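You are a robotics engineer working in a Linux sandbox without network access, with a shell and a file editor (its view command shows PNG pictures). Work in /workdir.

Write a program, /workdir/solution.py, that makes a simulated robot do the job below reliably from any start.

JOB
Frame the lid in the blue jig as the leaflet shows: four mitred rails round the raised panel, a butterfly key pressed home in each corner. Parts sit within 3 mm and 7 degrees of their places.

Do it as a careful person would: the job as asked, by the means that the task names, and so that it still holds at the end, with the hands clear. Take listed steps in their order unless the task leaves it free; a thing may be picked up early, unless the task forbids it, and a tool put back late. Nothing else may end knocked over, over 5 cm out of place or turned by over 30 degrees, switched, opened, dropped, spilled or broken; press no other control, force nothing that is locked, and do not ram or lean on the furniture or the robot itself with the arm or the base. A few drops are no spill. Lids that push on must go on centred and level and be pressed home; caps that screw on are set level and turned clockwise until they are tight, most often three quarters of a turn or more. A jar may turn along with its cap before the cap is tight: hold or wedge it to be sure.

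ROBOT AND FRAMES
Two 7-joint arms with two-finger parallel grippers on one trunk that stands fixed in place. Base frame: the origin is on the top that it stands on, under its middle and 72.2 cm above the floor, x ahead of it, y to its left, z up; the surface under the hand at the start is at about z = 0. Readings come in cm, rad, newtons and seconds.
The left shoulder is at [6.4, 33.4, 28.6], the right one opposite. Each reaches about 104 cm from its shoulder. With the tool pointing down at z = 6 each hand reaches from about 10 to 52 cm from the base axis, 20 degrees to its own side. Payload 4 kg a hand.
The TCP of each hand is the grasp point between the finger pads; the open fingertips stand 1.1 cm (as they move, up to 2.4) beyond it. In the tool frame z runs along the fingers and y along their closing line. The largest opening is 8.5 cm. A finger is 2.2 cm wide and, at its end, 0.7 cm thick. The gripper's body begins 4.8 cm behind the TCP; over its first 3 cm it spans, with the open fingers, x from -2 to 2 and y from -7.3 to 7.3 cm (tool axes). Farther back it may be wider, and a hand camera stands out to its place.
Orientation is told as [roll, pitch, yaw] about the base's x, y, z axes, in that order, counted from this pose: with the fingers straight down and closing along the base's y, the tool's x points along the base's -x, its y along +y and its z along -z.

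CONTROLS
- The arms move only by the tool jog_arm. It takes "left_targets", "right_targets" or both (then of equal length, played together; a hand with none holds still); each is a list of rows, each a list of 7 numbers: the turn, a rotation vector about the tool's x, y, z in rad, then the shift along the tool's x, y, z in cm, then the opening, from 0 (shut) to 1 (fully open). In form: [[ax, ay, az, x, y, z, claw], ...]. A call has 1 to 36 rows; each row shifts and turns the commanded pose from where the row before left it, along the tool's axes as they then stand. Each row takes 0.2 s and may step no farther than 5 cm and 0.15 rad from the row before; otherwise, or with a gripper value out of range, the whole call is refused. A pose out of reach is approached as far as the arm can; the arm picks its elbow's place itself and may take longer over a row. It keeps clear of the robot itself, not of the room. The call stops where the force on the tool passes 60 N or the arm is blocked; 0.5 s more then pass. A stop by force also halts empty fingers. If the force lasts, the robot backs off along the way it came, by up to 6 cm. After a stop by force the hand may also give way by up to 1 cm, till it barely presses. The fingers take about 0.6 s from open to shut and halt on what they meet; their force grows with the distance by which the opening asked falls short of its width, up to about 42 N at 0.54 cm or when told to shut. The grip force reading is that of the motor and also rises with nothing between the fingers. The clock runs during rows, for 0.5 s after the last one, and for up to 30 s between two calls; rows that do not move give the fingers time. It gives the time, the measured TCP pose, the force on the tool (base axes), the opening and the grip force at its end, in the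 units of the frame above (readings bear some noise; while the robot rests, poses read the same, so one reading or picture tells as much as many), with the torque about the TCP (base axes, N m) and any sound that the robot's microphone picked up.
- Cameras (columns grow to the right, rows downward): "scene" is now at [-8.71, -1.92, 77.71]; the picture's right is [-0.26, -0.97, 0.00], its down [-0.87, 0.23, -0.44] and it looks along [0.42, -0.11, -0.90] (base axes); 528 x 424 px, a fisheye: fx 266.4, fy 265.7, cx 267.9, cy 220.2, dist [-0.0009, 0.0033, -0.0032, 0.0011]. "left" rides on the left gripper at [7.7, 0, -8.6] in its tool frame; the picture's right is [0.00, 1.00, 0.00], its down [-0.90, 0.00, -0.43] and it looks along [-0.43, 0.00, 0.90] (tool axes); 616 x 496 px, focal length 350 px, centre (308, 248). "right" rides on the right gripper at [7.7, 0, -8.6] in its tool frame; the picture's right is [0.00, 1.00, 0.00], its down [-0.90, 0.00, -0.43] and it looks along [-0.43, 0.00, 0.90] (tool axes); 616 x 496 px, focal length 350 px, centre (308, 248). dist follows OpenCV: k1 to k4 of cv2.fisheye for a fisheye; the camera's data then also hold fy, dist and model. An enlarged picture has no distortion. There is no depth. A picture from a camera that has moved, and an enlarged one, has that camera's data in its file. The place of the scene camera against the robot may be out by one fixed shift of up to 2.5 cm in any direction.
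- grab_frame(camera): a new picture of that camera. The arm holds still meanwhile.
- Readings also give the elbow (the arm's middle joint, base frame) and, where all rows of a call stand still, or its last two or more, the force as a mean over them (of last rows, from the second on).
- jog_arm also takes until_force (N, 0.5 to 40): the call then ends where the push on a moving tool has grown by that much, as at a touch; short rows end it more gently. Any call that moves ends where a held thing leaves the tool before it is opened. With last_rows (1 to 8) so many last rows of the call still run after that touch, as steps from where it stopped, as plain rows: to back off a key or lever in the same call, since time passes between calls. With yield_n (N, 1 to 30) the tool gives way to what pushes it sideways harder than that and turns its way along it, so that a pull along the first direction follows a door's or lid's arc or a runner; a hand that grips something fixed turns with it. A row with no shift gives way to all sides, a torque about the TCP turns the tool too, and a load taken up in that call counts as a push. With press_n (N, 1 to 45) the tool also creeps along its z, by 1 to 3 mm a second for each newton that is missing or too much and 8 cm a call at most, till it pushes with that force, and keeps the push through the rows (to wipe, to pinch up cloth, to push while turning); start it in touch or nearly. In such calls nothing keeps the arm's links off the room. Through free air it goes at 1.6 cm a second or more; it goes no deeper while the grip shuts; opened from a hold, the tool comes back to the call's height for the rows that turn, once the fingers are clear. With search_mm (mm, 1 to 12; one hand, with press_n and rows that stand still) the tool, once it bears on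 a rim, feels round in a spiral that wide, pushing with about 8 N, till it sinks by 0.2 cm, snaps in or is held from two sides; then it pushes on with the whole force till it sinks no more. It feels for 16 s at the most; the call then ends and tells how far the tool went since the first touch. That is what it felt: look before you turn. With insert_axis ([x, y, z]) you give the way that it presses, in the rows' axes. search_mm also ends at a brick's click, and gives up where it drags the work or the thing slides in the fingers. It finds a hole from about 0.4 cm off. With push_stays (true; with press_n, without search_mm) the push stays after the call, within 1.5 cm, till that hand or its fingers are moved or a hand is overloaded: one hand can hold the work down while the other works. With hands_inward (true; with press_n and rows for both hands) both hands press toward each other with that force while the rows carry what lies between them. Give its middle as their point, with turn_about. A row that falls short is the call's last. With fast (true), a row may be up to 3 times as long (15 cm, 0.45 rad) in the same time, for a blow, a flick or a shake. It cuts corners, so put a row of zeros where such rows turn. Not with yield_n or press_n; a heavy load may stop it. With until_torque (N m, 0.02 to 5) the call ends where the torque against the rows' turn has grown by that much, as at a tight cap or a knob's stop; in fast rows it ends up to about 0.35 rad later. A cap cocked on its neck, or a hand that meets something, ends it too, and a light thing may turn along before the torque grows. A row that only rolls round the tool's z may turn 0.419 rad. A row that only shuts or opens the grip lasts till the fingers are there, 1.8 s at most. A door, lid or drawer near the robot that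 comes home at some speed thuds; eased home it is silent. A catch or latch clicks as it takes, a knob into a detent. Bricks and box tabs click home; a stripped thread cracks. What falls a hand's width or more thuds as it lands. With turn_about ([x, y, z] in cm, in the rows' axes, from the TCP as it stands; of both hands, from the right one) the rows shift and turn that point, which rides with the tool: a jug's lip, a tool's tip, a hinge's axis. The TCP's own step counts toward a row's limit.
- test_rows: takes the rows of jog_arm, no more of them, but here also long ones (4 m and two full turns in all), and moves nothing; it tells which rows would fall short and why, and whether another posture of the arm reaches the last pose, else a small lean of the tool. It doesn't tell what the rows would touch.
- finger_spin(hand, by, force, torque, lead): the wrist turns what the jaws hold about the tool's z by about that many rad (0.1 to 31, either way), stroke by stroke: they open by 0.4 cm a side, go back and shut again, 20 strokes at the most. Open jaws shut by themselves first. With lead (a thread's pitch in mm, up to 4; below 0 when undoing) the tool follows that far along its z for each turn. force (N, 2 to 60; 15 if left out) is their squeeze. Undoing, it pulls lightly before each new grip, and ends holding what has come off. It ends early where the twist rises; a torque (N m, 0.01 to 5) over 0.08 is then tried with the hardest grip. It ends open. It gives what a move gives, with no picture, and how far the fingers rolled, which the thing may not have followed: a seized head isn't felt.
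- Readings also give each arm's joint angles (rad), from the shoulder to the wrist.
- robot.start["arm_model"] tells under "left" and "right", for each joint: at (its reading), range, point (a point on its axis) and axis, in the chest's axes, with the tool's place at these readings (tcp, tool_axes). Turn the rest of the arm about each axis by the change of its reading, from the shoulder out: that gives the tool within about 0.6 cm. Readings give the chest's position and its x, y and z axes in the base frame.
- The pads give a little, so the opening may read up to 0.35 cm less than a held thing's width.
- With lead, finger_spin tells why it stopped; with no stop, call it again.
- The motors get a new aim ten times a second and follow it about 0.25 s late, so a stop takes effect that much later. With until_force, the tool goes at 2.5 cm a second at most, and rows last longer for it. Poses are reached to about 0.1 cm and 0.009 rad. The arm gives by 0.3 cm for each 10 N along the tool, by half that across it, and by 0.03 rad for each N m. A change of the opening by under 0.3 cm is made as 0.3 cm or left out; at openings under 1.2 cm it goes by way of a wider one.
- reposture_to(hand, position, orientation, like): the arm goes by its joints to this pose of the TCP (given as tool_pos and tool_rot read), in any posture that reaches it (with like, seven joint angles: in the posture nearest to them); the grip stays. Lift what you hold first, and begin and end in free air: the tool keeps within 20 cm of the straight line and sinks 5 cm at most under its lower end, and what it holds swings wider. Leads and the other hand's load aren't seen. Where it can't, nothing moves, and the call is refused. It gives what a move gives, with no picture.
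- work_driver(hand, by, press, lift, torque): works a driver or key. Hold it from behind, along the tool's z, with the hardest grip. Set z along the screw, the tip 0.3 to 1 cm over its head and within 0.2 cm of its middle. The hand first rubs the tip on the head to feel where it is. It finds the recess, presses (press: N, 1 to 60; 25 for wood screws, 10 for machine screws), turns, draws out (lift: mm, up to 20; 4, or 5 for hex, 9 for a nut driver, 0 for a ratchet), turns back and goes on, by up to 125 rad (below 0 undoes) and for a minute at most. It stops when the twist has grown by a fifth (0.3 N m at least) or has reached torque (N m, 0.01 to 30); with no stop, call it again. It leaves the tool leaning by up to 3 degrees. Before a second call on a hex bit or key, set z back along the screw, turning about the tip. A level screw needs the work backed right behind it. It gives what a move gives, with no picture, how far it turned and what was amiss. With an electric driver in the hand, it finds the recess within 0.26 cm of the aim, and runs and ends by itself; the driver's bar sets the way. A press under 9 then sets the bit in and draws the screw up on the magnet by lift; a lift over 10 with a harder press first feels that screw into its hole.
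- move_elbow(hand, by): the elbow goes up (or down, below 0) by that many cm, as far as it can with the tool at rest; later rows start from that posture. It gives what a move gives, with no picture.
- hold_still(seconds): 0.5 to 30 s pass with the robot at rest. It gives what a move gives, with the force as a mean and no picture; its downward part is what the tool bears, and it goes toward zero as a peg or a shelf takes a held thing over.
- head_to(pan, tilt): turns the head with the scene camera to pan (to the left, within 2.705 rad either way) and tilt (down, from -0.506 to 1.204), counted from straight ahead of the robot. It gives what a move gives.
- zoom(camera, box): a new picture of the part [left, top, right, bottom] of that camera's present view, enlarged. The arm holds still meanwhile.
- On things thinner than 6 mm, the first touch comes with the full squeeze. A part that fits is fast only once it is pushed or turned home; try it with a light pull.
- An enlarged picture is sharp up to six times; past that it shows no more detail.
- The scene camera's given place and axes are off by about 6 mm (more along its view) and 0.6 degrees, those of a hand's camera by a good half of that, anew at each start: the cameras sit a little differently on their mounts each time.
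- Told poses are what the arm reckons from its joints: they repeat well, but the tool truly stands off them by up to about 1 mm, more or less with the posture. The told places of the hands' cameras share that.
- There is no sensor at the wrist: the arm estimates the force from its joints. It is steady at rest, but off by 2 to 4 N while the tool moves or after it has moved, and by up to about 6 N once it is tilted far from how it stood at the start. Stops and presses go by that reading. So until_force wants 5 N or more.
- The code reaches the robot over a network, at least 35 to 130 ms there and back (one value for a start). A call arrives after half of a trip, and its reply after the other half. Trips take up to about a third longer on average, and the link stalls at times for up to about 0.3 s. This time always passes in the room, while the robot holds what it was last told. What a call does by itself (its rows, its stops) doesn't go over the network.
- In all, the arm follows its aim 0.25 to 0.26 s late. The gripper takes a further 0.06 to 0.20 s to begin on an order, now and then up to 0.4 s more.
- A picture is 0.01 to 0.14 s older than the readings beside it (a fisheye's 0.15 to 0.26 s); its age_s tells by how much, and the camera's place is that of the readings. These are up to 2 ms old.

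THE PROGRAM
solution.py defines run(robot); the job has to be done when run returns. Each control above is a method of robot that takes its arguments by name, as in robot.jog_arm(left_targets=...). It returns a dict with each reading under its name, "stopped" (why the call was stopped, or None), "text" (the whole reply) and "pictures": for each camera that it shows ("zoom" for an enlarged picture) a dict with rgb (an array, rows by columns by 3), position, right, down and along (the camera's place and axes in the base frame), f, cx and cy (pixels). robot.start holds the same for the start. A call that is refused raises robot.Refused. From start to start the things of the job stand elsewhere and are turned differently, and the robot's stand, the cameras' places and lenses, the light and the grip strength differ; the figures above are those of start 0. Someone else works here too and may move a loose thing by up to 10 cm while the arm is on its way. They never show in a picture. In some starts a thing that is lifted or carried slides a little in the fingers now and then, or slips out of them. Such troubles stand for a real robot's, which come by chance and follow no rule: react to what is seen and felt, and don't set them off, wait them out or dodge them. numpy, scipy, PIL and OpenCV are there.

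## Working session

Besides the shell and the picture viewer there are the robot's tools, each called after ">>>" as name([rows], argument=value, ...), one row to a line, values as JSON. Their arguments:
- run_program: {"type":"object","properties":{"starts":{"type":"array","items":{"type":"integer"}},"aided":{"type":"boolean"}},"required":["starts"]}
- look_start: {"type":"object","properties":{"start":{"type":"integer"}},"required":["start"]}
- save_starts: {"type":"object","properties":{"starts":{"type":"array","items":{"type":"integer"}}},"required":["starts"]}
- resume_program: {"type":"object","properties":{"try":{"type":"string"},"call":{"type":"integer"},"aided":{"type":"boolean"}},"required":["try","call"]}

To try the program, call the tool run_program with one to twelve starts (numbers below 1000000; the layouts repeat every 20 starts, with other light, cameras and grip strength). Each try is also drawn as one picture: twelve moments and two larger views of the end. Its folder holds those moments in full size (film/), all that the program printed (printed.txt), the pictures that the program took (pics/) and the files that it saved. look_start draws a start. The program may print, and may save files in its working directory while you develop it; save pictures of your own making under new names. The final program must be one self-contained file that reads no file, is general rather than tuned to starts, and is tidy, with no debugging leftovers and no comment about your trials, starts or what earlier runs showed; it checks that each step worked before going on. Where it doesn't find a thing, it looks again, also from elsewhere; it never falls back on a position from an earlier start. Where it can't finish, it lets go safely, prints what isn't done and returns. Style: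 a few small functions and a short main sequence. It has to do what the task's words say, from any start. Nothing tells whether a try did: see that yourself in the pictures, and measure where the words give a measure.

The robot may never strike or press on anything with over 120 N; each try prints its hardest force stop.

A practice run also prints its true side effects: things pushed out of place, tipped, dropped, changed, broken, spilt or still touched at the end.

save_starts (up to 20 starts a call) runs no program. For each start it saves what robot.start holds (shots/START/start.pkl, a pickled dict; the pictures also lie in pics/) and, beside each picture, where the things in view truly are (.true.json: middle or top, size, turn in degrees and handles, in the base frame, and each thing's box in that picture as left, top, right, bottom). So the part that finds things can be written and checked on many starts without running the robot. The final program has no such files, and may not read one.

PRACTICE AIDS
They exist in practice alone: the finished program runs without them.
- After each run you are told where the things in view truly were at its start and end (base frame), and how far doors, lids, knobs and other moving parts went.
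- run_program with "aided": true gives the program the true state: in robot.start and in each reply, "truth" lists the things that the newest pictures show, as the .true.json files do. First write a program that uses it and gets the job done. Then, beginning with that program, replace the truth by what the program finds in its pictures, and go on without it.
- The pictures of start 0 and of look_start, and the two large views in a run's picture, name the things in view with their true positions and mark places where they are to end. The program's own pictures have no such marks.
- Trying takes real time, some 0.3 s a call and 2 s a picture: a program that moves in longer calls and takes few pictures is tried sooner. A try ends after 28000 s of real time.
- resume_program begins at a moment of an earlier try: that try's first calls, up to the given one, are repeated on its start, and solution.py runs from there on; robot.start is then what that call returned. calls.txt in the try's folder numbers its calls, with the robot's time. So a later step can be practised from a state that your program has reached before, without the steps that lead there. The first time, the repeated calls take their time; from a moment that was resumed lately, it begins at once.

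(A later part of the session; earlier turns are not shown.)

```bash
cd /workdir; ls; wc -l src/*.py; cat build.sh; cat src/a_geometry.py
```

```text
ba.py
ba2.py
build.sh
data
dev.py
exp
lib0.py
lib1.py
m.py
meas.py
mont.py
mount.py
park.py
pics
room.py
runs
shots
solution.py
src
src_v1
start0
t1.py
t2.py
t3.py
t4.py
t5.py
tab.py
view
  244 src/a_geometry.py
  175 src/b_vision.py
  177 src/c_arm.py
  238 src/d_finding.py
   70 src/e_planning.py
  212 src/f_work.py
 1116 total
#!/bin/bash
# usage: build.sh [extra files]  -> solution.py
cd /workdir; cat src/[a-y]_*.py "$@" > solution.py
"""Frame the lid in the blue jig: long rails, short rails, panel, then four butterfly keys.

The right arm does the work and finds everything with its hand camera, by fitting the
edges of the known shapes to the pictures. Lengths are in cm; poses are 4 x 4 matrices.
"""
import collections
import functools
import itertools

import cv2
import numpy as np
from numpy.linalg import inv, norm
from scipy import ndimage, optimize, signal
from scipy.spatial.transform import Rotation

# ---------------------------------------------------------------- poses


def pose(R=np.eye(3), p=(0, 0, 0)):
    T = np.eye(4)
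    T[:3, :3], T[:3, 3] = R, p
    return T


def shift(x=0.0, y=0.0, z=0.0):
    return pose(p=(x, y, z))


def spin(x=0.0, y=0.0, z=0.0):
    """The turn by a rotation vector given in degrees."""
    return pose(Rotation.from_rotvec([x, y, z], degrees=True).as_matrix())


def from_twist(v):
    """The pose for six numbers: a rotation vector in rad, then a shift."""
    return pose(Rotation.from_rotvec(v[:3]).as_matrix(), v[3:6])


def to_twist(T):
    return np.r_[Rotation.from_matrix(T[:3, :3]).as_rotvec(), T[:3, 3]]


def apply(T, points):
    return np.asarray(points, float) @ T[:3, :3].T + T[:3, 3]


def apart(A, B):
    """The distance and the angle in degrees between two poses."""
    v = to_twist(inv(A) @ B)
    return norm(v[3:]), np.degrees(norm(v[:3]))


def bearing(v):
    return np.degrees(np.arctan2(v[1], v[0]))


def wrap(degrees):
    return (degrees + 180) % 360 - 180


def grid(*axes):
    return np.array(list(itertools.product(*axes)), float)


# ---------------------------------------------------------------- shapes


def rectangle(x0, x1, y0, y1):
    (x0, x1), (y0, y1) = sorted((x0, x1)), sorted((y0, y1))
    return np.array([(x0, y0), (x1, y0), (x1, y1), (x0, y1)], float)


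def hull(outline, z0, z1):
    """A convex, counter-clockwise prism as planes: inside, planes @ (x, y, z, 1) < 0."""
    outline = np.asarray(outline, float)
    side = np.roll(outline, -1, 0) - outline
    out = side[:, ::-1] * (1, -1) / norm(side, axis=1, keepdims=True)
    walls = np.c_[out, np.zeros(len(out)), -(out * outline).sum(1)]
    return np.vstack([walls, (0, 0, 1, -z1), (0, 0, -1, z0)])


def ring(outline, z):
    return [((*a, z), (*b, z)) for a, b in zip(outline, np.roll(outline, -1, 0))]


def posts(outline, z0, z1):
    return [((*a, z0), (*a, z1)) for a in outline]


def cage(outline, z0, z1):
    return ring(outline, z0) + ring(outline, z1) + posts(outline, z0, z1)


class Shape:
    """Points along the edges, convex hulls that fill it, its mark from above and the turns that leave it alike."""

    def __init__(self, name, edges, hulls, spacing, mark=None, alike=()):
        self.name, self.hulls, self.mark, self.alike = name, hulls, mark, [np.eye(4), *alike]
        points, tangents = [], []
        for a, b in np.array(edges, float):
            n = max(2, round(norm(b - a) / spacing))
            points += [a + (b - a) * (i + 1) / (n + 1) for i in range(n)]
            tangents += [(b - a) / norm(b - a)] * n
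        self.points, self.tangents = np.array(points), np.array(tangents)
        self.half = np.abs(np.array(edges)).max((0, 1))

    def placed(self, T):
        return [planes @ inv(T) for planes in self.hulls]


def prisms(name, parts, spacing):
    """A shape made of convex prisms, each given by its outline, foot and top."""
    return Shape(name, [edge for part in parts for edge in cage(*part)], [hull(*part) for part in parts], spacing)


def make_rail(name, length):
    """The outer edge lies at +y; half a key's pocket is sunk into the top at each mitre."""
    tip, middle = length / 2, length / 2 - 1.8
    notch = [(-0.425, 0), (-0.775, 1.25), (0.775, 1.25), (0.425, 0)]
    end = [(tip - 3.6, -1.8)] + [(middle + (a - d) / 2 ** 0.5, (a + d) / 2 ** 0.5) for a, d in notch] + [(tip, 1.8)]
    top = np.array(end + [(-x, y) for x, y in end[::-1]])
    corners = top[[0, 5, 6, 11]]
    edges = ring(top, 0.9) + ring(corners, -0.9) + posts(corners, -0.9, 0.9) + posts(top[[1, 4, 7, 10]], -0.1, 0.9)
    return Shape(name, edges, [hull(corners, -0.9, 0.9)], 0.15, corners)


def bowtie(neck, end, length):
    half = np.array([(0, -neck), (length, -end), (length, end)]) / 2
    return np.vstack([half, -half])


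def make_key():
    outline = bowtie(0.7, 1.4, 2.4)
    wings = [hull(side * outline[:4], -1.2, 1.2) for side in (1, -1)]
    return Shape("key", cage(outline, -1.2, 1.2), wings, 0.1, alike=[spin(z=180), spin(x=180), spin(y=180)])


def make_panel():
    body, field = rectangle(-8.85, 8.85, -2.85, 2.85), rectangle(-8.05, 8.05, -2.05, 2.05)
    diamond = np.array([(3.93, 0), (0, 1.28), (-3.93, 0), (0, -1.28)])
    edges = cage(body, -1.4, 0.4) + cage(field, 0.4, 1.4) + ring(diamond, 1.4)
    return Shape("panel", edges, [hull(body, -1.4, 0.4), hull(field, 0.4, 1.4)], 0.2, diamond, [spin(z=180)])


def make_jig():
    """The origin lies in the middle of the floor on which the frame is laid; a stop stands in each corner."""
    base = rectangle(-15, 15, -9, 9)
    edges, hulls = ring(base, 0), [hull(base, -2, 0)]
    (a, b), (c, d), (e, f) = (12.56, 6.56), (14.3, 8.3), (8.53, 3.53)
    for x, y in grid((1, -1), (1, -1)):
        edges += ring(np.array([(a, b), (e, b), (e, d), (c, d), (c, f), (a, f)]) * (x, y), 0.9)
        hulls += [hull(rectangle(e * x, c * x, b * y, d * y), 0, 0.9), hull(rectangle(a * x, c * x, f * y, d * y), 0, 0.9)]
    return Shape("jig", edges, hulls, 0.25, base)


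def make_board():
    outline = rectangle(-40, 40, -16, 16)
    return Shape("board", ring(outline, 0), [hull(outline, -1.2, 0)], 0.6, outline)


LONG, SHORT = make_rail("long rail", 25), make_rail("short rail", 13)
KEY, PANEL, JIG, BOARD = make_key(), make_panel(), make_jig(), make_board()
POCKET = Shape("pocket", ring(bowtie(0.85, 1.55, 2.52), -0.2), [], 0.06)
LEAFLET = prisms("leaflet", [([(0, 0), (20, 0), (20, 27.5)], -21.5, 21.5)], 1.5)
OCTAGON = np.array([apply(spin(z=angle), (1.08, 0, 0))[:2] for angle in range(0, 360, 45)])
MAST = prisms("mast", [(5.2 * OCTAGON, 0, 6), (rectangle(-12, 7.3, -3.3, 3.3), 6, 10.3), (rectangle(-11, 2.5, -2.5, 2.5), 10, 70)], 1.5)
FOOT = prisms("foot", [(6.8 * OCTAGON + (6, -33), 0, 36)], 1.5)
BEHIND_BOARD = shift(0, 17.5, -1.2) @ spin(z=90) @ spin(x=90)
SLOTS = {LONG: [spin(z=a) @ shift(0, 4.7, 0.9) for a in (0, 180)],
         SHORT: [spin(z=a) @ shift(0, 10.7, 0.9) for a in (90, 270)],
         PANEL: [shift(z=1.4)],
         KEY: [shift(10.7 * x, 4.7 * y, 2.0) @ spin(z=-45 * x * y) for x, y in grid((1, -1), (1, -1))]}


class Thing:
    def __init__(self, shape, T, quality=1.0):
        self.shape, self.T, self.quality = shape, T, quality

    @property
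    def at(self):
        return self.T[:3, 3]


def solids(things):
    return [h for thing in things for h in thing.shape.placed(thing.T)]


def tip_depth(width):
    """How far the fingertips stand beyond the TCP at an opening."""
    return 2.4 + 5.715 * (np.sqrt(1 - (width / 11.43 - 0.103) ** 2) - 0.9947)


@functools.cache
def gripper(width):
    """Fingers, their links, the palm, the wrist and the camera, in the tool frame."""
    inner, tip = width / 2, tip_depth(width)
    halves = [(1.15, inner, inner + 0.75, tip - 3.9, tip), (1.4, inner + 0.3, inner + 1.9, tip - 6.5, tip - 1.9),
              (2.0, inner + 0.9, max(6.5, inner + 3.6), -9, tip - 4.8)]
    boxes = [(-x, x, side * y0, side * y1, z0, z1) for x, y0, y1, z0, z1 in halves for side in (1, -1)]
    boxes += [(-2, 2, -5, 5, -9, -6.3), (-4.6, 4.6, -4.6, 4.6, -32, -8.8), (2, 10.3, -2.6, 2.6, -13, -9)]
    return prisms("gripper", [(rectangle(*box[:4]), *box[4:]) for box in boxes], 0.5)


def clearance(points, hulls):
    """A lower bound on each point's distance from the hulls; below zero inside."""
    return np.min([(h[:, :3] @ points.T + h[:, 3:]).max(0) for h in hulls], 0)


def hidden(points, eye, hulls):
    """Whether a hull stands between each point and the eye."""
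    out = np.zeros(len(points), bool)
    for h in hulls:
        start, end = h[:, :3] @ points.T + h[:, 3:] + 0.01, (h[:, :3] @ eye + h[:, 3])[:, None]
        t = start / (start - end + 1e-12)
        out |= np.where(start > end, t, 0).max(0, initial=0) < np.where(start < end, t, 1).min(0, initial=1)
    return out


def height(points, hulls):
    """The height of the desk or of the topmost hull under each point."""
    top = np.zeros(len(points))
    for h in hulls:
        rise = h[:, 2] + 1e-9
        z = -(points[:, :2] @ h[:, :2].T + h[:, 3]) / rise
        high, low = np.where(rise > 0, z, np.inf).min(1), np.where(rise < 0, z, -np.inf).max(1)
        top = np.maximum(top, np.where(high > low, high, 0))
    return top


def lowered(shape, T, hulls):
    """The pose raised or lowered until the shape just touches what is under it."""
    points = apply(T, shape.points)
    return shift(z=(height(points, hulls) - points[:, 2]).max()) @ T


def gap(thing, others):
    """A lower bound on the thing's distance from the desk and from the others; below zero where they overlap."""
    points = apply(thing.T, thing.shape.points)
    least, low, high = points[:, 2].min(), points.min(0) - 2, points.max(0) + 2
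    for other in others:
        theirs = apply(other.T, other.shape.points)
        if (theirs.max(0) > low).all() and (theirs.min(0) < high).all():
            least = min(least, clearance(points, solids([other])).min(), clearance(theirs, solids([thing])).min())
    return least
```

```bash
cd /workdir; cat src/b_vision.py; cat src/c_arm.py
```

```text
# ---------------------------------------------------------------- pictures and edge fitting


class Picture:
    """A picture of the hand camera, with the poses of the camera and the tool as it was taken."""

    def __init__(self, data, tool, width, mount=np.eye(4), cover=()):
        self.rgb = np.asarray(data["rgb"], np.float32)
        self.f, self.centre = data["f"], np.array([data["cx"], data["cy"]]) - 0.5
        axes = np.c_[data["right"], data["down"], data["along"]]
        self.told = pose(Rotation.from_matrix(axes).as_matrix(), data["position"])
        self.tool, self.width, self.cover, self.blurs = tool, width, list(cover), {}
        self.remount(mount)

    def remount(self, mount):
        self.camera = self.told @ mount
        self.eye = self.camera[:3, 3]

    def project(self, points):
        """Pixels and depths of points in the base frame."""
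        local = apply(inv(self.camera), points)
        depth = np.maximum(local[..., 2], 0.1)
        return self.centre + self.f * local[..., :2] / depth[..., None], depth

    def shows(self, points, hulls=(), margin=0.12):
        """Which points lie in the picture, behind neither the hulls nor the gripper."""
        pixels = self.project(points)[0]
        ok = ((pixels > 4) & (pixels < np.array(self.rgb.shape[1::-1]) - 5)).all(1)
        hand = [h - (0, 0, 0, margin) for h in gripper(round(self.width, 1)).placed(self.tool)[:7] + self.cover]
        ok[ok] = ~hidden(points[ok], self.eye, hand + list(hulls))
        return ok

    def blurred(self, sigma):
        """The logarithm of the colours, so that steps in it don't depend on the exposure."""
        if sigma not in self.blurs:
            self.blurs[sigma] = np.log(cv2.GaussianBlur(self.rgb, (0, 0), sigma) + 30)
        return self.blurs[sigma]


def sample(image, pixels):
    flat = pixels.reshape(-1, pixels.shape[-2], 2).astype(np.float32)
    out = cv2.remap(image, flat, None, cv2.INTER_LINEAR, borderMode=cv2.BORDER_REPLICATE)
    return out.reshape(pixels.shape[:-1] + image.shape[2:])


def outline_in(picture, shape, T, hulls=()):
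    """The shape's edge points that a picture shows, with their pixels, depths and normals there."""
    points = apply(T, shape.points)
    seen = picture.shows(points, shape.placed(T) + list(hulls))
    points = points[seen]
    pixels, depth = picture.project(points)
    along = picture.project(points + 0.01 * shape.tangents[seen] @ T[:3, :3].T)[0] - pixels
    length = norm(along, axis=1) + 1e-9
    ok = length * depth / picture.f > 0.003
    return points[ok], pixels[ok], depth[ok], (along[:, ::-1] * (1, -1) / length[:, None])[ok]


def edge_offsets(picture, pixels, normals, reach):
    """How far along each normal the best edge within `reach` pixels lies, and how clear it is (0 to 1)."""
    step = 2 ** int(np.clip(np.round(np.log2(reach / 5)), -1, 3))
    count = int(np.ceil(reach / step)) + 2
    offsets = np.arange(-count, count + 1) * step
    image, line = picture.blurred(max(0.7, 0.8 * step)), pixels[:, None] + offsets[:, None] * normals[:, None]
    along = (normals[:, ::-1] * (1, -1))[:, None] * max(step, 1)
    before, middle, after = (sample(image, line + k * along) for k in (-1, 0, 1))
    across = norm(np.gradient(before + middle + after, axis=1), axis=2) / 3 * max(1 / step, 1)
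    slope = across - 0.25 * norm(after - before, axis=2)
    peak = (slope[:, 1:-1] >= slope[:, :-2]) & (slope[:, 1:-1] >= slope[:, 2:])
    merit = peak * np.sqrt(slope[:, 1:-1].clip(0, 0.25)) * np.exp(-(offsets[1:-1] / reach) ** 2)
    rows, best = np.arange(len(pixels)), merit.argmax(1) + 1
    a, b, c = (slope[rows, best + k] for k in (-1, 0, 1))
    fine = np.clip(0.5 * (a - c) / np.minimum(a - 2 * b + c, -1e-6), -0.5, 0.5)
    strength = (merit.max(1) > 0) * b.clip(0)
    return offsets[best] + fine * step, strength ** 2 / (strength ** 2 + 0.025 ** 2)


def edge_terms(picture, shape, T, reach, hulls):
    """Edge misses in cm, their clearness, and their derivatives by a turn about T's origin and a shift."""
    points, pixels, depth, normals = outline_in(picture, shape, T, hulls)
    if len(points) < 5:
        return np.zeros(0), np.zeros(0), np.zeros((0, 6))
    offset, clear = edge_offsets(picture, pixels, normals, max(2.0, reach * picture.f / np.median(depth)))
    slant = -(normals * (pixels - picture.centre)).sum(1) / picture.f
    push = np.c_[normals, slant] @ picture.camera[:3, :3].T
    return offset * depth / picture.f, clear, np.c_[np.cross(points - T[:3, 3], push), push]


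FREE = np.full(6, 1e3)                          # how far a fit may turn (rad) and shift, about the base's axes
FLAT = np.array([1e-4, 1e-4, 1e3, 1e3, 1e3, 1e-3])
NUDGED = np.array([1e-4, 1e-4, 1e-3, 1e3, 1e3, 1e-3])
HELD = np.array([1e-3, 1e3, 1e-3, 1e3, 0.05, 1e3])      # with y along the closing line
SLIDING = np.array([1e-3, 4e-3, 1e-3, 0.02, 0.05, 1e3])


def robust_step(miss, clear, J, reach, stiff, moved):
    """The least-squares step, with stray edges weighed down and springs that pull back what has `moved`."""
    step = np.zeros(J.shape[1])
    for scale in (1.0, 0.5, 0.3, 0.3):
        weighted = J.T * clear / (1 + ((miss - J @ step) / (scale * reach)) ** 2)
        step = np.linalg.solve(weighted @ J + np.diag(stiff + 0.05), weighted @ miss - stiff * moved)
    return step


def nudged(T, step):
    return pose(from_twist(step)[:3, :3] @ T[:3, :3], T[:3, 3] + step[3:])


def fit(shape, T, pictures, reaches=(0.5, 0.25, 0.12, 0.06), slack=FREE, hulls=(), axes=np.eye(4)):
    """Pull a pose onto the edges in the pictures. Returns it, with the share of its edges that were met."""
    moved, turn = np.zeros(6), np.kron(np.eye(2), axes[:3, :3])
    for reach in np.repeat(reaches, 2):
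        miss, clear, J = map(np.concatenate, zip(*(edge_terms(p, shape, T, reach, hulls) for p in pictures)))
        if len(miss) < 20:
            return T, 0.0
        step = robust_step(miss, clear, J @ turn, reach, (reach / slack) ** 2, moved)
        T, moved = nudged(T, turn @ step), moved + step
    return T, float(np.mean(clear * np.exp(-((miss - J @ turn @ step) / (0.7 * reach)) ** 2)))


def calibrate(pictures, things):
    """Correct the camera's mount so that things of known height lie in the same place from all sides."""
    mount, poses = np.eye(4), [thing.T for thing in things]
    stiff = 0.05 + (0.1 / np.r_[np.full(6, 1e3), np.tile(FLAT, len(things))]) ** 2
    for reach in np.repeat((1.2, 0.6, 0.3, 0.15, 0.08), 3):
        terms = []
        for picture, (i, thing) in itertools.product(pictures, enumerate(things)):
            picture.remount(mount)
            miss, clear, J = edge_terms(picture, thing.shape, poses[i], reach, ())
            turn, R = J[:, :3] + np.cross(poses[i][:3, 3] - picture.eye, J[:, 3:]), picture.camera[:3, :3]
            terms.append((miss, clear, np.hstack([-turn @ R, -J[:, 3:] @ R] + [J * (k == i) for k in range(len(things))])))
        step = robust_step(*map(np.concatenate, zip(*terms)), reach, stiff, 0)
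        mount = mount @ from_twist(step[:6])
        poses = [nudged(T, v) for T, v in zip(poses, step[6:].reshape(-1, 6))]
    for picture in pictures:
        picture.remount(mount)
    for thing, T in zip(things, poses):
        thing.T = T
    return mount


@functools.lru_cache(8)
def edge_maps(picture, blur):
    """For eight directions, how clear an edge with that normal is at each pixel."""
    down, right = np.gradient(picture.blurred(max(0.7, blur / 2)), axis=(0, 1))
    angles = np.arange(8, dtype=np.float32) * np.pi / 8
    slopes = [np.sqrt((right * np.cos(a) + down * np.sin(a)) ** 2 @ np.ones(3, np.float32)) for a in angles]
    maps = [(slopes[i] - slopes[i - 4]).clip(0) ** 2 for i in range(8)]
    return np.float32([cv2.GaussianBlur(m / (m + (0.04 / max(1.4, blur)) ** 2), (0, 0), blur / 2) - 0.25 for m in maps])


def search(shape, guesses, pictures, span, step, slack, others=()):
    """Slide each guess over the table, though not onto other parts; fit the most promising and return the best."""
    ticks = np.arange(-span, span + 1e-6, step)
    shifts, ranked = grid(ticks, ticks, [0]), []
    for point in others:
        shifts = shifts[norm((guesses[0][:3, 3] + shifts - point)[:, :2], axis=1) > 1.5]
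    maps = [edge_maps(p, round(step * p.f / norm(guesses[0][:3, 3] - p.eye) * 3) / 3) for p in pictures]
    for T in guesses:
        total = np.zeros(len(shifts))
        for picture, strength in zip(pictures, maps):
            _, pixels, _, normals = (values[::2] for values in outline_in(picture, shape, T))
            moves = picture.project(T[:3, 3] + shifts)[0] - picture.project(T[:3, 3])[0]
            direction, rows, columns = np.round(bearing(normals.T) / 22.5).astype(int) % 8, *strength.shape[1:]
            cells = direction * rows * columns + np.round(pixels).astype(int) @ (1, columns)
            total += strength.take(cells[:, None] + np.round(moves).astype(int) @ (1, columns), mode="clip").sum(0)
        ranked.append((total.max(), shift(*shifts[total.argmax()]) @ T))
    ranked.sort(key=lambda entry: -entry[0])
    return best_fit(shape, [fit(shape, T, pictures, (2 * step, step, 0.1), slack) for _, T in ranked[:8]], pictures)


def best_fit(shape, fits, pictures):
    """The fit that explains the most edges."""
    return max(fits, key=lambda f: (f[1] - 0.25) * sum(len(outline_in(p, shape, f[0])[0]) for p in pictures))


# ---------------------------------------------------------------- the arm

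SHOULDER, UPPER_ARM, FOREARM, HAND = np.array([6.0, -33.0, 28.6]), 42.1, 31.4, 31.0
DOWN = spin(x=180)                                 # fingers down, camera toward +x
ZERO = spin(y=180)                                 # the pose from which the robot counts its angles
CAMERA = shift(7.7, 0, -8.7) @ spin(y=-25.5) @ spin(z=90)
FULL = 8.5                                         # the widest opening
FOLD = [(0.9, 0.75, 0, 0.85, 0, 1.54, 2.2), (1.4, 0.72, 1.0, 1.3, -0.6, 1.42, 2.2),
        (1.8, 0.45, 1.2, 1.8, -0.42, 1.17, 2.4), (1.75, -0.1, 0.4, 2.45, 0, 0.79, 2.8),
        (2.2, -0.1, 0, 2.45, 0, 0.79, 2.9), (2.8, 0.15, 0, 2.2, 0, 0.8, 2.9)]


class Failed(Exception):
    """A step didn't work."""


def facing(azimuth, pitch=0.0):
    """Fingers down with the camera toward an azimuth; pitch swings the fingertips that way."""
    return spin(z=azimuth) @ spin(y=-pitch) @ DOWN


def wrist(T):
    return T[:3, 3] - HAND * T[:3, 2] - SHOULDER


def lean_and_azimuth(T):
    """The tool's lean from the vertical, and its camera's azimuth counted so that the last joint stays in range."""
    axis = np.cross((0, 0, -1), T[:3, 2])
    lean = axis / max(norm(axis), 1e-9) * np.degrees(np.arctan2(norm(axis), -T[2, 2]))
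    heading = bearing(wrist(T))
    return lean, heading + wrap(bearing((spin(*-lean) @ T)[:3, 0]) - heading)


def arm_angles(T):
    """With the elbow up, in degrees: the upper arm's lean, and the wrist's bend in the arm's plane and in all."""
    w = wrist(T)
    span, out = np.clip(norm(w), 12, 73), np.r_[w[:2] / norm(w[:2]), 0]
    rise = np.arctan2(w[2], norm(w[:2]))
    lean = np.pi / 2 - rise - np.arccos((span ** 2 + UPPER_ARM ** 2 - FOREARM ** 2) / (2 * span * UPPER_ARM))
    drop = np.arccos((span ** 2 + FOREARM ** 2 - UPPER_ARM ** 2) / (2 * span * FOREARM)) - rise
    forearm, under = np.cos(drop) * out - (0, 0, np.sin(drop)), -np.sin(drop) * out - (0, 0, np.cos(drop))
    return np.degrees([lean, np.arcsin(0.9999 * under @ T[:3, 2]), np.arccos(0.9999 * forearm @ T[:3, 2])])


def cramped(T):
    """Whether a pose folds the arm too tightly, or nearly lines up two of its joints."""
    return norm(wrist(T)) < 25.5 or norm(wrist(T)[:2]) < 17 or arm_angles(T)[:2].min() < 7


def strain(T):
    """How awkward a tool pose is for the right arm; infinite out of reach."""
    (lean, inward, bend), span = arm_angles(T), norm(wrist(T))
    swing = abs(lean_and_azimuth(T)[1] - bearing(wrist(T)))
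    if cramped(T) or span > 72.5 or bend > 112 or swing > 168:
        return np.inf
    over = np.array([(swing - 100) / 40, (20 - inward) / 8, (15 - lean) / 8, (bend - 95) / 12, (span - 66) / 4, (29 - span) / 3])
    return (over.clip(0) ** 2).sum()


def path(A, B, step=4.0):
    """Evenly spaced poses from A to B, turning the way that the last joint can."""
    (lean0, azimuth0), (lean1, azimuth1) = lean_and_azimuth(A), lean_and_azimuth(B)
    a, b, turn = A[:3, 3], B[:3, 3], abs(azimuth1 - azimuth0) + norm(lean1 - lean0)
    n = int(np.ceil(max(1e-6, norm(b - a) / step, turn / (2 + 1.5 * step))))
    return [shift(*(a + (b - a) * f)) @ spin(*(lean0 + (lean1 - lean0) * f)) @ facing(azimuth0 + (azimuth1 - azimuth0) * f)
            for f in np.arange(1, n + 1) / n]


def outward(T):
    """The pose, moved away from the shoulder if the arm is cramped there."""
    w = wrist(T)[:2]
    return next((P for P in (shift(*d * w / norm(w)) @ T for d in range(25)) if not cramped(P)), T)


def swing(robot, hand, T, joints):
    """Go to a pose by the joints, in the posture nearest to the given one."""
    angles = Rotation.from_matrix((T @ inv(ZERO))[:3, :3]).as_euler("xyz")
    reply = robot.reposture_to(hand=hand, position=T[:3, 3].tolist(), orientation=angles.tolist(), like=list(joints))
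    if reply["stopped"]:
        raise Failed(f"the {hand} arm was stopped: {reply['stopped']}")
    return reply


def fold_left_arm(robot):
    """Swing the idle arm out from under the shelf, fold it and put it behind the mast."""
    model = robot.start["arm_model"]["left"]
    for joints in FOLD:
        T = shift(*robot.start["chest position"])
        for point, axis, angle in zip(model["point"], model["axis"], np.subtract(joints, model["at"])):
            T = T @ shift(*point) @ spin(*np.degrees(angle) * np.array(axis)) @ inv(shift(*point))
        swing(robot, "left", T @ pose(np.array(model["tool_axes"]).T, model["tcp"]), joints)


class Arm:
    """The right arm, its gripper and its camera."""

    def __init__(self, robot):
        self.robot, self.opening, self.mount = robot, FULL, np.eye(4)
        self.load = None                           # the part in the jaws, with its pose in the tool frame
        self.read(robot.start)
        self.aim = self.tool

    def read(self, reply):
        self.tool = pose(Rotation.from_euler("xyz", reply["right_tool_rot"]).as_matrix(), reply["right_tool_pos"]) @ ZERO
        self.width, self.force = reply["right_gripper_width"], np.array(reply["right_force"])
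        self.reply = reply

    def rows(self, poses):
        return [[*to_twist(inv(A) @ B).tolist(), self.opening / FULL] for A, B in zip([self.aim] + poses, poses)]

    def follow(self, poses, **options):
        """Move through the poses. Returns whether the last one was reached."""
        for i in range(0, len(poses), 36):
            part = poses[i:i + 36]
            self.read(self.robot.jog_arm(right_targets=self.rows(part), **options))
            distance, angle = apart(self.tool, part[-1])
            if self.reply["stopped"] or distance > 0.4 or angle > 1.5:
                self.aim = self.tool
                return False
            self.aim = part[-1]
        return True

    def move(self, T, step=4.0, **options):
        return self.follow(path(self.aim, T, step), **options)

    def held(self, T):
        """The load, as a list of no or one thing, with the tool at a pose."""
        return [Thing(self.load.shape, T @ self.load.T)] if self.load else []

    def gap(self, T, things):
        return min(gap(thing, things) for thing in [Thing(gripper(round(self.width, 1)), T)] + self.held(T))

    def travel(self, T, room, safe):
        """Go up, across at a safe height and down to a pose, clear of the room, and gently with a load."""
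        if abs(self.reply["right_joint angles"][2]) > 0.7 and self.gap(self.aim, []) > safe - 1:
            self.read(self.robot.move_elbow(hand="right", by=30))
        for floor in (safe, safe + 6, safe + 14):
            raised = lambda P: shift(z=max(0, floor - self.gap(P, []))) @ P
            across = [outward(raised(P)) for P in [self.aim] + path(raised(self.aim), raised(T))]
            if min(self.gap(P, room) for P in across[1:]) > 0.5:
                break
        rise, run = (0.8, 1.6) if self.load else (2.0, 4.0)
        legs = zip([self.aim] + across, across + [T], [rise] + [run] * (len(across) - 1) + [rise])
        return self.follow([P for leg in legs for P in path(*leg)])

    def swing_to(self, T):
        """Go to a high pose by the joints, which also brings the arm back to its plain posture."""
        if self.aim[2, 3] < 20:
            self.move(outward(shift(z=20 - self.aim[2, 3]) @ self.aim), 1 if self.load else 3)
        heading, azimuth = np.radians([bearing(wrist(T)), lean_and_azimuth(T)[1]])
        self.read(swing(self.robot, "right", T, [heading, 0.3, 0, 1.7, 0, 1.0, azimuth - heading]))
        self.aim = T

    def set_opening(self, opening):
        self.opening = float(np.clip(opening, 0, FULL))
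        self.follow([self.aim] * 2)

    def picture(self, point=None, times=1.0):
        """A new picture, enlarged so many times about a point."""
        if times == 1:
            data = self.robot.grab_frame(camera="right")["pictures"]["right"]
        else:
            lens = self.robot.start["pictures"]["right"]
            local, size = apply(inv(self.tool @ CAMERA @ self.mount), point), np.array(lens["rgb"].shape[1::-1])
            half = size / times / 2
            middle = np.clip((lens["cx"], lens["cy"]) + lens["f"] * local[:2] / local[2], half, size - half)
            box = np.r_[middle - half, middle + half].round().astype(int).tolist()
            data = self.robot.zoom(camera="right", box=box)["pictures"]["zoom"]
        return Picture(data, self.tool, self.width, self.mount, solids(self.held(self.tool)))


def viewpoint(point, azimuth, pitch, distance):
    """The tool pose that shows a point from a distance, just above the fingers in the picture."""
    turn = facing(azimuth, pitch)
    return shift(*(point - apply(turn @ CAMERA, distance * np.array([0, -0.2, 0.98])))) @ turn
```

```bash
cd /workdir; cat src/d_finding.py; cat src/e_planning.py
```

```text
# ---------------------------------------------------------------- finding things on the table

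SURVEY = [(53, -43, -45), (36, -23, -45), (25, -10, 135), (40, -27, 135)]     # x, y and azimuth
SURE = 0.45                                        # the share of a part's edges that must be met
CELL = 0.25
CELLS = grid(np.arange(-10, 95, CELL), np.arange(-85, 35, CELL), [2.6]).reshape(420, 480, 3)


def chart(pictures):
    """Maps of the table from above: how red, how blue, and how unlike its surroundings each cell is."""
    total, weights = np.zeros(CELLS.shape), np.full(CELLS.shape[:2], 1e-9)
    for picture in pictures:
        seen = picture.shows(CELLS.reshape(-1, 3), margin=0.7).reshape(weights.shape)
        colour = picture.blurred(1.0)
        ground = np.log(cv2.medianBlur(picture.rgb.astype(np.uint8), 51) + 30.0)
        features = np.dstack([colour @ (1, -1.6, 0.6), colour @ (-1, 0, 1), norm(colour - ground, axis=2)])
        weight = seen * ((picture.eye[2] - 2.6) / norm(CELLS - picture.eye, axis=2)) ** 12
        total += weight[..., None] * sample(features.astype(np.float32), picture.project(CELLS)[0])
        weights += weight
    red, blue, odd = np.where(weights > 1e-8, total.transpose(2, 0, 1) / weights, np.nan)
    return red - np.nanmedian(red), blue - np.nanpercentile(blue, 25), odd


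def locate(layer, shape, band, depth=np.inf):
    """Poses at which the shape's mark parts the layer's ones from its minus ones, with their scores, best first."""
    reach = np.ceil((norm(shape.half) + band) / CELL)
    ticks = np.arange(-reach, reach + 1) * CELL
    outside = clearance(grid(ticks, ticks, [0]), [hull(shape.mark, -99, 99)]).reshape(len(ticks), -1)
    inner, outer = (outside < 0) & (outside > -depth), (outside > 0) & (outside < band)
    kernel, layer = (inner / inner.sum() - outer / outer.sum()) / 2, np.nan_to_num(layer).clip(-1, 1).astype(np.float32)
    turned = (cv2.warpAffine(kernel, cv2.getRotationMatrix2D((reach, reach), yaw, 1), kernel.shape) for yaw in range(0, 360, 4))
    scores = np.array([cv2.filter2D(layer, -1, k, borderType=cv2.BORDER_CONSTANT) for k in turned])
    best = scores.max(0)
    return [(best[i, j], shift(*CELLS[i, j, :2]) @ spin(z=4 * scores[:, i, j].argmax())) for i, j in peaks(best, 3)]


def peaks(layer, apart):
    """The cells of the layer's highest local maxima, best first."""
    cells = np.argwhere(layer == ndimage.maximum_filter(layer, int(2 * apart / CELL) + 1))
    return cells[np.argsort(-layer[tuple(cells.T)])[:40]]


def near(things, margin):
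    """The cells within a margin of the things' footprints."""
    mask = np.zeros(CELLS.shape[:2], np.uint8)
    for thing in things:
        cells = (apply(thing.T, thing.shape.points)[:, :2] - CELLS[0, 0, :2]) / CELL
        cv2.fillConvexPoly(mask, cv2.convexHull(cells[:, ::-1].round().astype(np.int32)), 1)
    return ndimage.distance_transform_edt(1 - mask) * CELL <= margin if things else mask > 0


def resting_poses(shape, T, ground):
    """Ways in which a part may lie near a pose."""
    x, y = T[:2, 3]
    if shape is KEY:
        floors = np.unique(height(grid(x + np.arange(-2, 3), y + np.arange(-2, 3), [0]), ground).round(1))
        stands = (shift(z=1.2), shift(z=0.7) @ spin(x=90), shift(z=1.2) @ spin(y=90))
        return [shift(x, y, z) @ spin(z=yaw) @ stand for z in floors for yaw in range(0, 180, 10) for stand in stands]
    leans = [(0, 0)] + [(a, b) for a, b in grid([-28, -14, 0, 14, 28], [-12, -6, 0, 6, 12]) if a or b]
    flat = shift(x, y) @ spin(z=bearing(T[:3, 0]))
    return [lowered(shape, flat @ spin(z=flip + yaw) @ spin(a, b), ground)
            for flip in ((0,) if shape is PANEL else (0, 180)) for yaw in (-5, 0, 5) for a, b in leans]


def stable(shape, T, ground):
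    """Whether a level part is borne on all sides of its middle."""
    points = apply(T, shape.points)
    under = height(points, ground)
    angles = np.sort(bearing((points[under > under.max() - 0.05] - T[:3, 3]).T))
    return np.diff(angles, append=angles[0] + 360).max() < 180


def identify(shape, T, pictures, ground, others):
    """The part that lies near a pose. One that can lie level there and looks so is taken as level."""
    T, quality = search(shape, resting_poses(shape, T, ground), pictures, 2.4, 0.12 if shape is KEY else 0.25, FREE, others)
    axis = np.abs(T[2, :3]).argmax()
    lean = np.cross(T[:3, axis] * np.sign(T[2, axis]), (0, 0, 1))
    level = lowered(shape, nudged(T, np.r_[lean / np.sinc(np.arcsin(norm(lean)) / np.pi), 0, 0, 0]), ground)
    level, level_quality = fit(shape, level, pictures, (0.4, 0.2, 0.1), FLAT)
    if level_quality > quality * (0.7 if stable(shape, level, ground) else 1):
        return Thing(shape, level, level_quality)
    return Thing(shape, T, quality)


class Bench:
    """What is known of the table: the board, the jig, the parts seated in it and those that lie loose."""

    def __init__(self, arm):
        self.arm, self.seated, self.loose, self.surveys = arm, [], [], 0
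        self.board = self.jig = None
        self.tried = []                            # where parts have been looked at

    def place(self, shape, slot):
        return self.jig.T @ SLOTS[shape][slot]

    def free_slots(self, shape):
        return [i for i in range(len(SLOTS[shape])) if (shape, i) not in self.seated]

    def next_shape(self):
        return next(filter(self.free_slots, SLOTS), None)

    def fixed(self):
        return [self.board, self.jig] + [Thing(shape, self.place(shape, i)) for shape, i in self.seated]

    def room(self):
        """The leaflet, which leans behind the board, the robot's mast and the arm's foot."""
        leaflet = [Thing(LEAFLET, self.board.T @ BEHIND_BOARD)] if self.board else []
        return [Thing(MAST, np.eye(4)), Thing(FOOT, np.eye(4))] + leaflet

    def sure(self, but=None):
        return [thing for thing in self.loose if thing is not but and thing.quality > SURE]

    def obstacles(self, but=None):
        return self.fixed() + self.room() + self.sure(but)

    def tries(self, part):
        return sum(norm(point[:2] - part.at[:2]) < 2 for point in self.tried)

    def travel(self, T):
        things = self.fixed() + self.sure() if self.jig else []
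        top = max([4.1] + [apply(thing.T, thing.shape.points)[:, 2].max() for thing in things])
        return self.arm.travel(T, self.room(), top + (1.6 if self.arm.load else 3))

    def views(self, point, distance, pitch, count, times=1.0):
        """Pictures of a point from different sides."""
        pictures, used, start = [], [], lean_and_azimuth(self.arm.aim)[1]
        for _ in range(count):
            def cost(choice):
                T = viewpoint(point, *choice, distance)
                again = sum(abs(wrap(choice[0] - azimuth)) < 85 for azimuth in used)
                return strain(T) + 0.03 * abs(choice[1] - pitch) + abs(lean_and_azimuth(T)[1] - start) / 200 + 9 * again
            choices = sorted(grid(range(-180, 180, 15), range(-25, 45, 10)), key=cost)[:150]
            poses = ((choice[0], viewpoint(point, *choice, distance)) for choice in choices if cost(choice) < np.inf)
            for azimuth, T in itertools.islice((entry for entry in poses if self.arm.gap(entry[1], self.room()) > 1.5), 4):
                if self.travel(T):
                    pictures.append(self.arm.picture(point, times))
                    used.append(azimuth)
                    break
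        if not pictures:
            raise Failed("a place to look from wasn't reached")
        return pictures

    def survey(self):
        """Look the table over, each time from other places, and note where everything is."""
        pictures, turn = [], (0, 25, -25, 12, -12)[self.surveys % 5]
        self.surveys += 1
        for x, y, azimuth in SURVEY:
            self.arm.swing_to(shift(x, y, 28 + abs(turn) / 8) @ facing(azimuth + turn, 25))
            pictures.append(self.arm.picture())
        self.find_jig(pictures)
        if not self.arm.load:
            self.find_parts(pictures)
        note('loose', None, [], *[(t.shape.name[0], t.at.round(0), t.quality) for t in self.loose])

    def find_jig(self, pictures):
        blue = chart(pictures)[1]
        board = self.board or Thing(BOARD, shift(z=1.2) @ locate((blue - 0.1) * 20, BOARD, 1.5, 2.5)[0][1])
        grey = np.nanmedian(blue[near([board], 0)])
        T = shift(z=3.2) @ locate((blue - grey - 0.06) * 20, JIG, 1.5, 2.4)[0][1]
        if self.jig and T[:3, 0] @ self.jig.T[:3, 0] < 0:
            T = T @ spin(z=180)
        guesses = [[T @ spin(z=yaw) for yaw in range(-12, 13, 2)]] + ([[self.jig.T]] if self.jig else [])
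        jig = Thing(JIG, *max((search(JIG, g, pictures, 2.1, 0.3, FLAT) for g in guesses), key=lambda f: f[1]))
        if not self.board:
            pictures += self.views(jig.at, 30, 5, 3)
            self.arm.mount = calibrate(pictures, [jig])
        T, quality = fit(JIG, jig.T, pictures, (0.4, 0.2, 0.1), FLAT)
        note("jig", None, [], T[:3, 3], bearing(T[:3, 0]), quality, to_twist(self.arm.mount))
        if quality < 0.3:
            raise Failed("the jig wasn't found")
        board.T = fit(BOARD, board.T @ spin(z=180 * (board.T[0, 1] < 0)), pictures, (1.5, 0.7, 0.3, 0.15), FLAT)[0]
        self.board, self.jig = board, Thing(JIG, T)

    def find_parts(self, pictures):
        (red, _, odd), ground, self.loose = chart(pictures), solids(self.fixed()), []
        away = near(self.room(), 0.5) | ~near([self.board], 16)
        for shape in filter(self.free_slots, (LONG, SHORT, PANEL)):
            taken = away | near(self.loose, 0.8) | near(self.fixed()[2:] if shape is not PANEL else [], 0.3)
            spots = locate(np.where(taken, -1, (red - 0.07) * 25), shape, 1.0)[:len(self.free_slots(shape))]
            self.loose += [Thing(shape, lowered(shape, T, ground), score) for score, T in spots if score > 0.45]
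        odd = np.nan_to_num(odd).clip(0, 0.3) * ~(away | near([self.jig], 1.5) | near(self.loose, 1.8) | near(self.room(), 3))
        self.find_keys(pictures, odd)

    def find_keys(self, pictures, odd):
        """Try the key's outline where the table looks odd and, if keys are due and missing, all over the jig."""
        def strange():
            cell = CELLS[tuple(peaks(ndimage.gaussian_filter(odd, 0.7 / CELL), 1)[0])]
            odd[norm(CELLS - cell, axis=2) < 1.2] = 0
            return cell
        wanted, ground = len(self.free_slots(KEY)), solids(self.fixed())
        cells = (strange() for _ in range(wanted + 4))
        if self.next_shape() is KEY:
            tiles = apply(self.jig.T, grid(np.linspace(-14.5, 14.5, 8), np.linspace(-8.5, 8.5, 5), [1]))
            cells = itertools.chain(cells, tiles, (strange() for _ in range(16)))
        for cell in cells:
            if sum(thing.shape is KEY and thing.quality > 0.55 for thing in self.loose) >= wanted:
                break
            seen = [p for p in pictures if p.shows(cell[None])[0]] or pictures
            others = [thing.at for thing in self.sure() + self.fixed()[2:] if thing.shape is KEY]
            key = Thing(KEY, *search(KEY, resting_poses(KEY, shift(*cell), ground), seen, 2.4, 0.12, FLAT, others))
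            odd[near([key], 0.6)] = 0
            if key.quality > 0.33 and all(norm((key.at - point)[:2]) > 1.3 for point in others):
                self.loose = [thing for thing in self.loose if thing.shape is not KEY or norm(thing.at - key.at) > 1.3] + [key]

    def sits(self, shape, slot, pictures):
        """Whether pictures show a part in a slot."""
        place = self.place(shape, slot)
        others = solids([thing for thing in self.fixed()[1:] if norm(thing.at - place[:3, 3]) > 0.1])
        T, quality = fit(shape, place, pictures, (0.3, 0.2, 0.1), FLAT, [h + (0, 0, 0, 0.1) for h in others])
        distance, angle = apart(T, place)
        note("sits", None, [], shape.name, slot, quality, distance, angle)
        return quality > 0.5 and distance < 0.25 and angle < (6 if shape is KEY else 2)

    def examine(self, part):
        """Measure a loose part from close by. Returns it, and the slot in which it already lies, if any."""
        shape, small = part.shape, part.shape is KEY
        self.loose.remove(part)
        self.tried.append(part.at)
        pictures = self.views(part.at, 24, -15 if small else 5, 2, 2.5 if small else 1.0)
        for slot in self.free_slots(shape):
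            if norm((self.place(shape, slot)[:3, 3] - part.at)[:2]) < 2.5 and self.sits(shape, slot, pictures):
                return part, slot
        others = [thing.at for thing in self.sure() + self.fixed()[2:] if thing.shape is KEY and small]
        part = identify(shape, part.T, pictures, solids(self.fixed()), others)
        note("exam", pictures[-1], [part], shape.name, part.at, part.T[2, :3], part.quality, part)
        if part.quality < SURE:
            raise Failed(f"no {shape.name} is where one was seen")
        self.loose.append(part)
        return part, None

    def inspect(self):
        """Look at the frame from several sides, and take back as loose whatever isn't in its place."""
        pictures = self.views(self.jig.at + (0, 0, 2), 26, 5, 3)
        self.jig.T = fit(JIG, self.jig.T, pictures, (0.6, 0.3, 0.15, 0.1), FLAT, solids(self.fixed()[2:]))[0]
        self.seated = [entry for entry in self.seated if self.sits(*entry, pictures)]
        note("end", pictures[-1], self.fixed()[2:])


# ---------------------------------------------------------------- choosing a grip

Grip = collections.namedtuple("Grip", "cost tool width opening up across pitch")     # tool: its pose in the part's frame
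BEST_OFFSET = {LONG: 4.0, PANEL: 1.5}               # toward the camera, so that it sees the part's end


def holds(shape, up):
    """The closing axis, the width, the fingertips' height over the middle and the cost of each way to hold a part."""
    if shape is PANEL and up == 2:
        return [(1, 5.7, -0.95, 0), (1, 4.3, 0.5, 8)]
    level = 0.15 if shape is KEY and up == 2 else 0.25 - shape.half[up]
    return [(axis, 2 * shape.half[axis], level, 0) for axis in range(3) if axis != up and shape.half[axis] < 3]


def grips(part, obstacles):
    """All ways of taking a part from above that leave the fingers room."""
    shape, up = part.shape, np.abs(part.T[2, :3]).argmax()
    z = np.eye(3)[up] * np.sign(part.T[2, up])
    offsets = (0, 0.4, -0.4, 0.8, -0.8, 1.2, -1.2) if shape is KEY else (0, 1, -1, 2, -2) + (-4,) * (shape is not SHORT)
    for hold, side, offset, pitch in itertools.product(holds(shape, up), (1, -1), offsets, (0, 10, -10, 20, -20)):
        across, width, level, cost = hold
        y = np.eye(3)[across] * side
        tips = shift(BEST_OFFSET.get(shape, 0) + offset, 0, level + 1.1 * abs(np.sin(np.radians(pitch))))
        tool = pose(np.c_[np.cross(y, z), y, z]) @ tips @ facing(0, pitch) @ shift(z=-tip_depth(width))
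        cost += strain(part.T @ tool) + (offset / offsets[1] / 2) ** 2 + (pitch / 10) ** 2 * (up == 2)
        for extra, penalty in ((1.6, 0), (1.0, 0.3), (0.6, 1.5)) if cost < np.inf else ():
            hands = (Thing(gripper(round(w, 1)), part.T @ tool) for w in (width + extra, width))
            if all(gap(hand, obstacles) > 0.1 for hand in hands):
                yield Grip(cost + penalty, tool, width, width + extra, up, across, pitch)
                break


def parking_spots(bench, part):
    """A few places on the board with room all round, the nearest first."""
    spots = apply(bench.board.T, grid(np.arange(-36, 37, 3), np.arange(-12, 13, 3), [0]))
    room = clearance(spots + (0, 0, 1.2), solids(bench.obstacles(part)[1:])) - norm(part.shape.half[:2])
    awkward = abs(norm((spots - SHOULDER)[:, :2], axis=1) - 48) + 2 * (30 - norm(spots, axis=1)).clip(0)
    return spots[np.argsort(norm(spots - part.at, axis=1) + awkward + 10 * (6 - room).clip(0))[:4]]


def goals(bench, part, grip, spots):
    """Where a grip can bring a part: into a slot, else onto its foot, else to a roomier place."""
    standing = grip.up == 2 and grip.across == (part.shape is not KEY)
    for i, alike in itertools.product(bench.free_slots(part.shape) if standing else (), part.shape.alike):
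        goal = bench.place(part.shape, i) @ alike
        if (goal @ grip.tool)[2, 2] < 0:
            yield 0, goal, i
    rolls = 2 not in (grip.up, grip.across) and grip.pitch < -15
    turns = [(60, grip.pitch)] + ([(20, 62)] if rolls else [])
    for (cost, pitch), spot, azimuth in itertools.product(turns, spots, range(0, 360, 30)):
        yield cost, shift(*spot[:2], 2.6) @ facing(azimuth, pitch) @ inv(pose(grip.tool[:3, :3])), None


def plan(bench, part):
    """The best grip on a part, the pose to bring it to, and the number of the slot if that is one."""
    obstacles, spots = bench.obstacles(part), parking_spots(bench, part)
    chance = np.random.default_rng(len(bench.tried))
    whim = 3 * max(0, bench.tries(part) - 1)       # try something else where it went wrong before
    options = [(grip.cost + cost + strain(goal @ grip.tool) + whim * chance.random(), grip, goal, slot)
               for grip in sorted(grips(part, obstacles), key=lambda grip: grip.cost)[:60]
               for cost, goal, slot in goals(bench, part, grip, spots)]
    for cost, grip, goal, slot in sorted(options, key=lambda option: option[0]):
        if slot is None:
            goal = lowered(part.shape, goal, solids(bench.fixed()))
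        hand = Thing(gripper(round(grip.width + 0.6, 1)), goal @ grip.tool)
        if cost < np.inf and gap(hand, obstacles if slot is None else bench.room()) > 0.15:
            return grip, goal, slot
    raise Failed(f"the {part.shape.name} can't be gripped where it lies")
```

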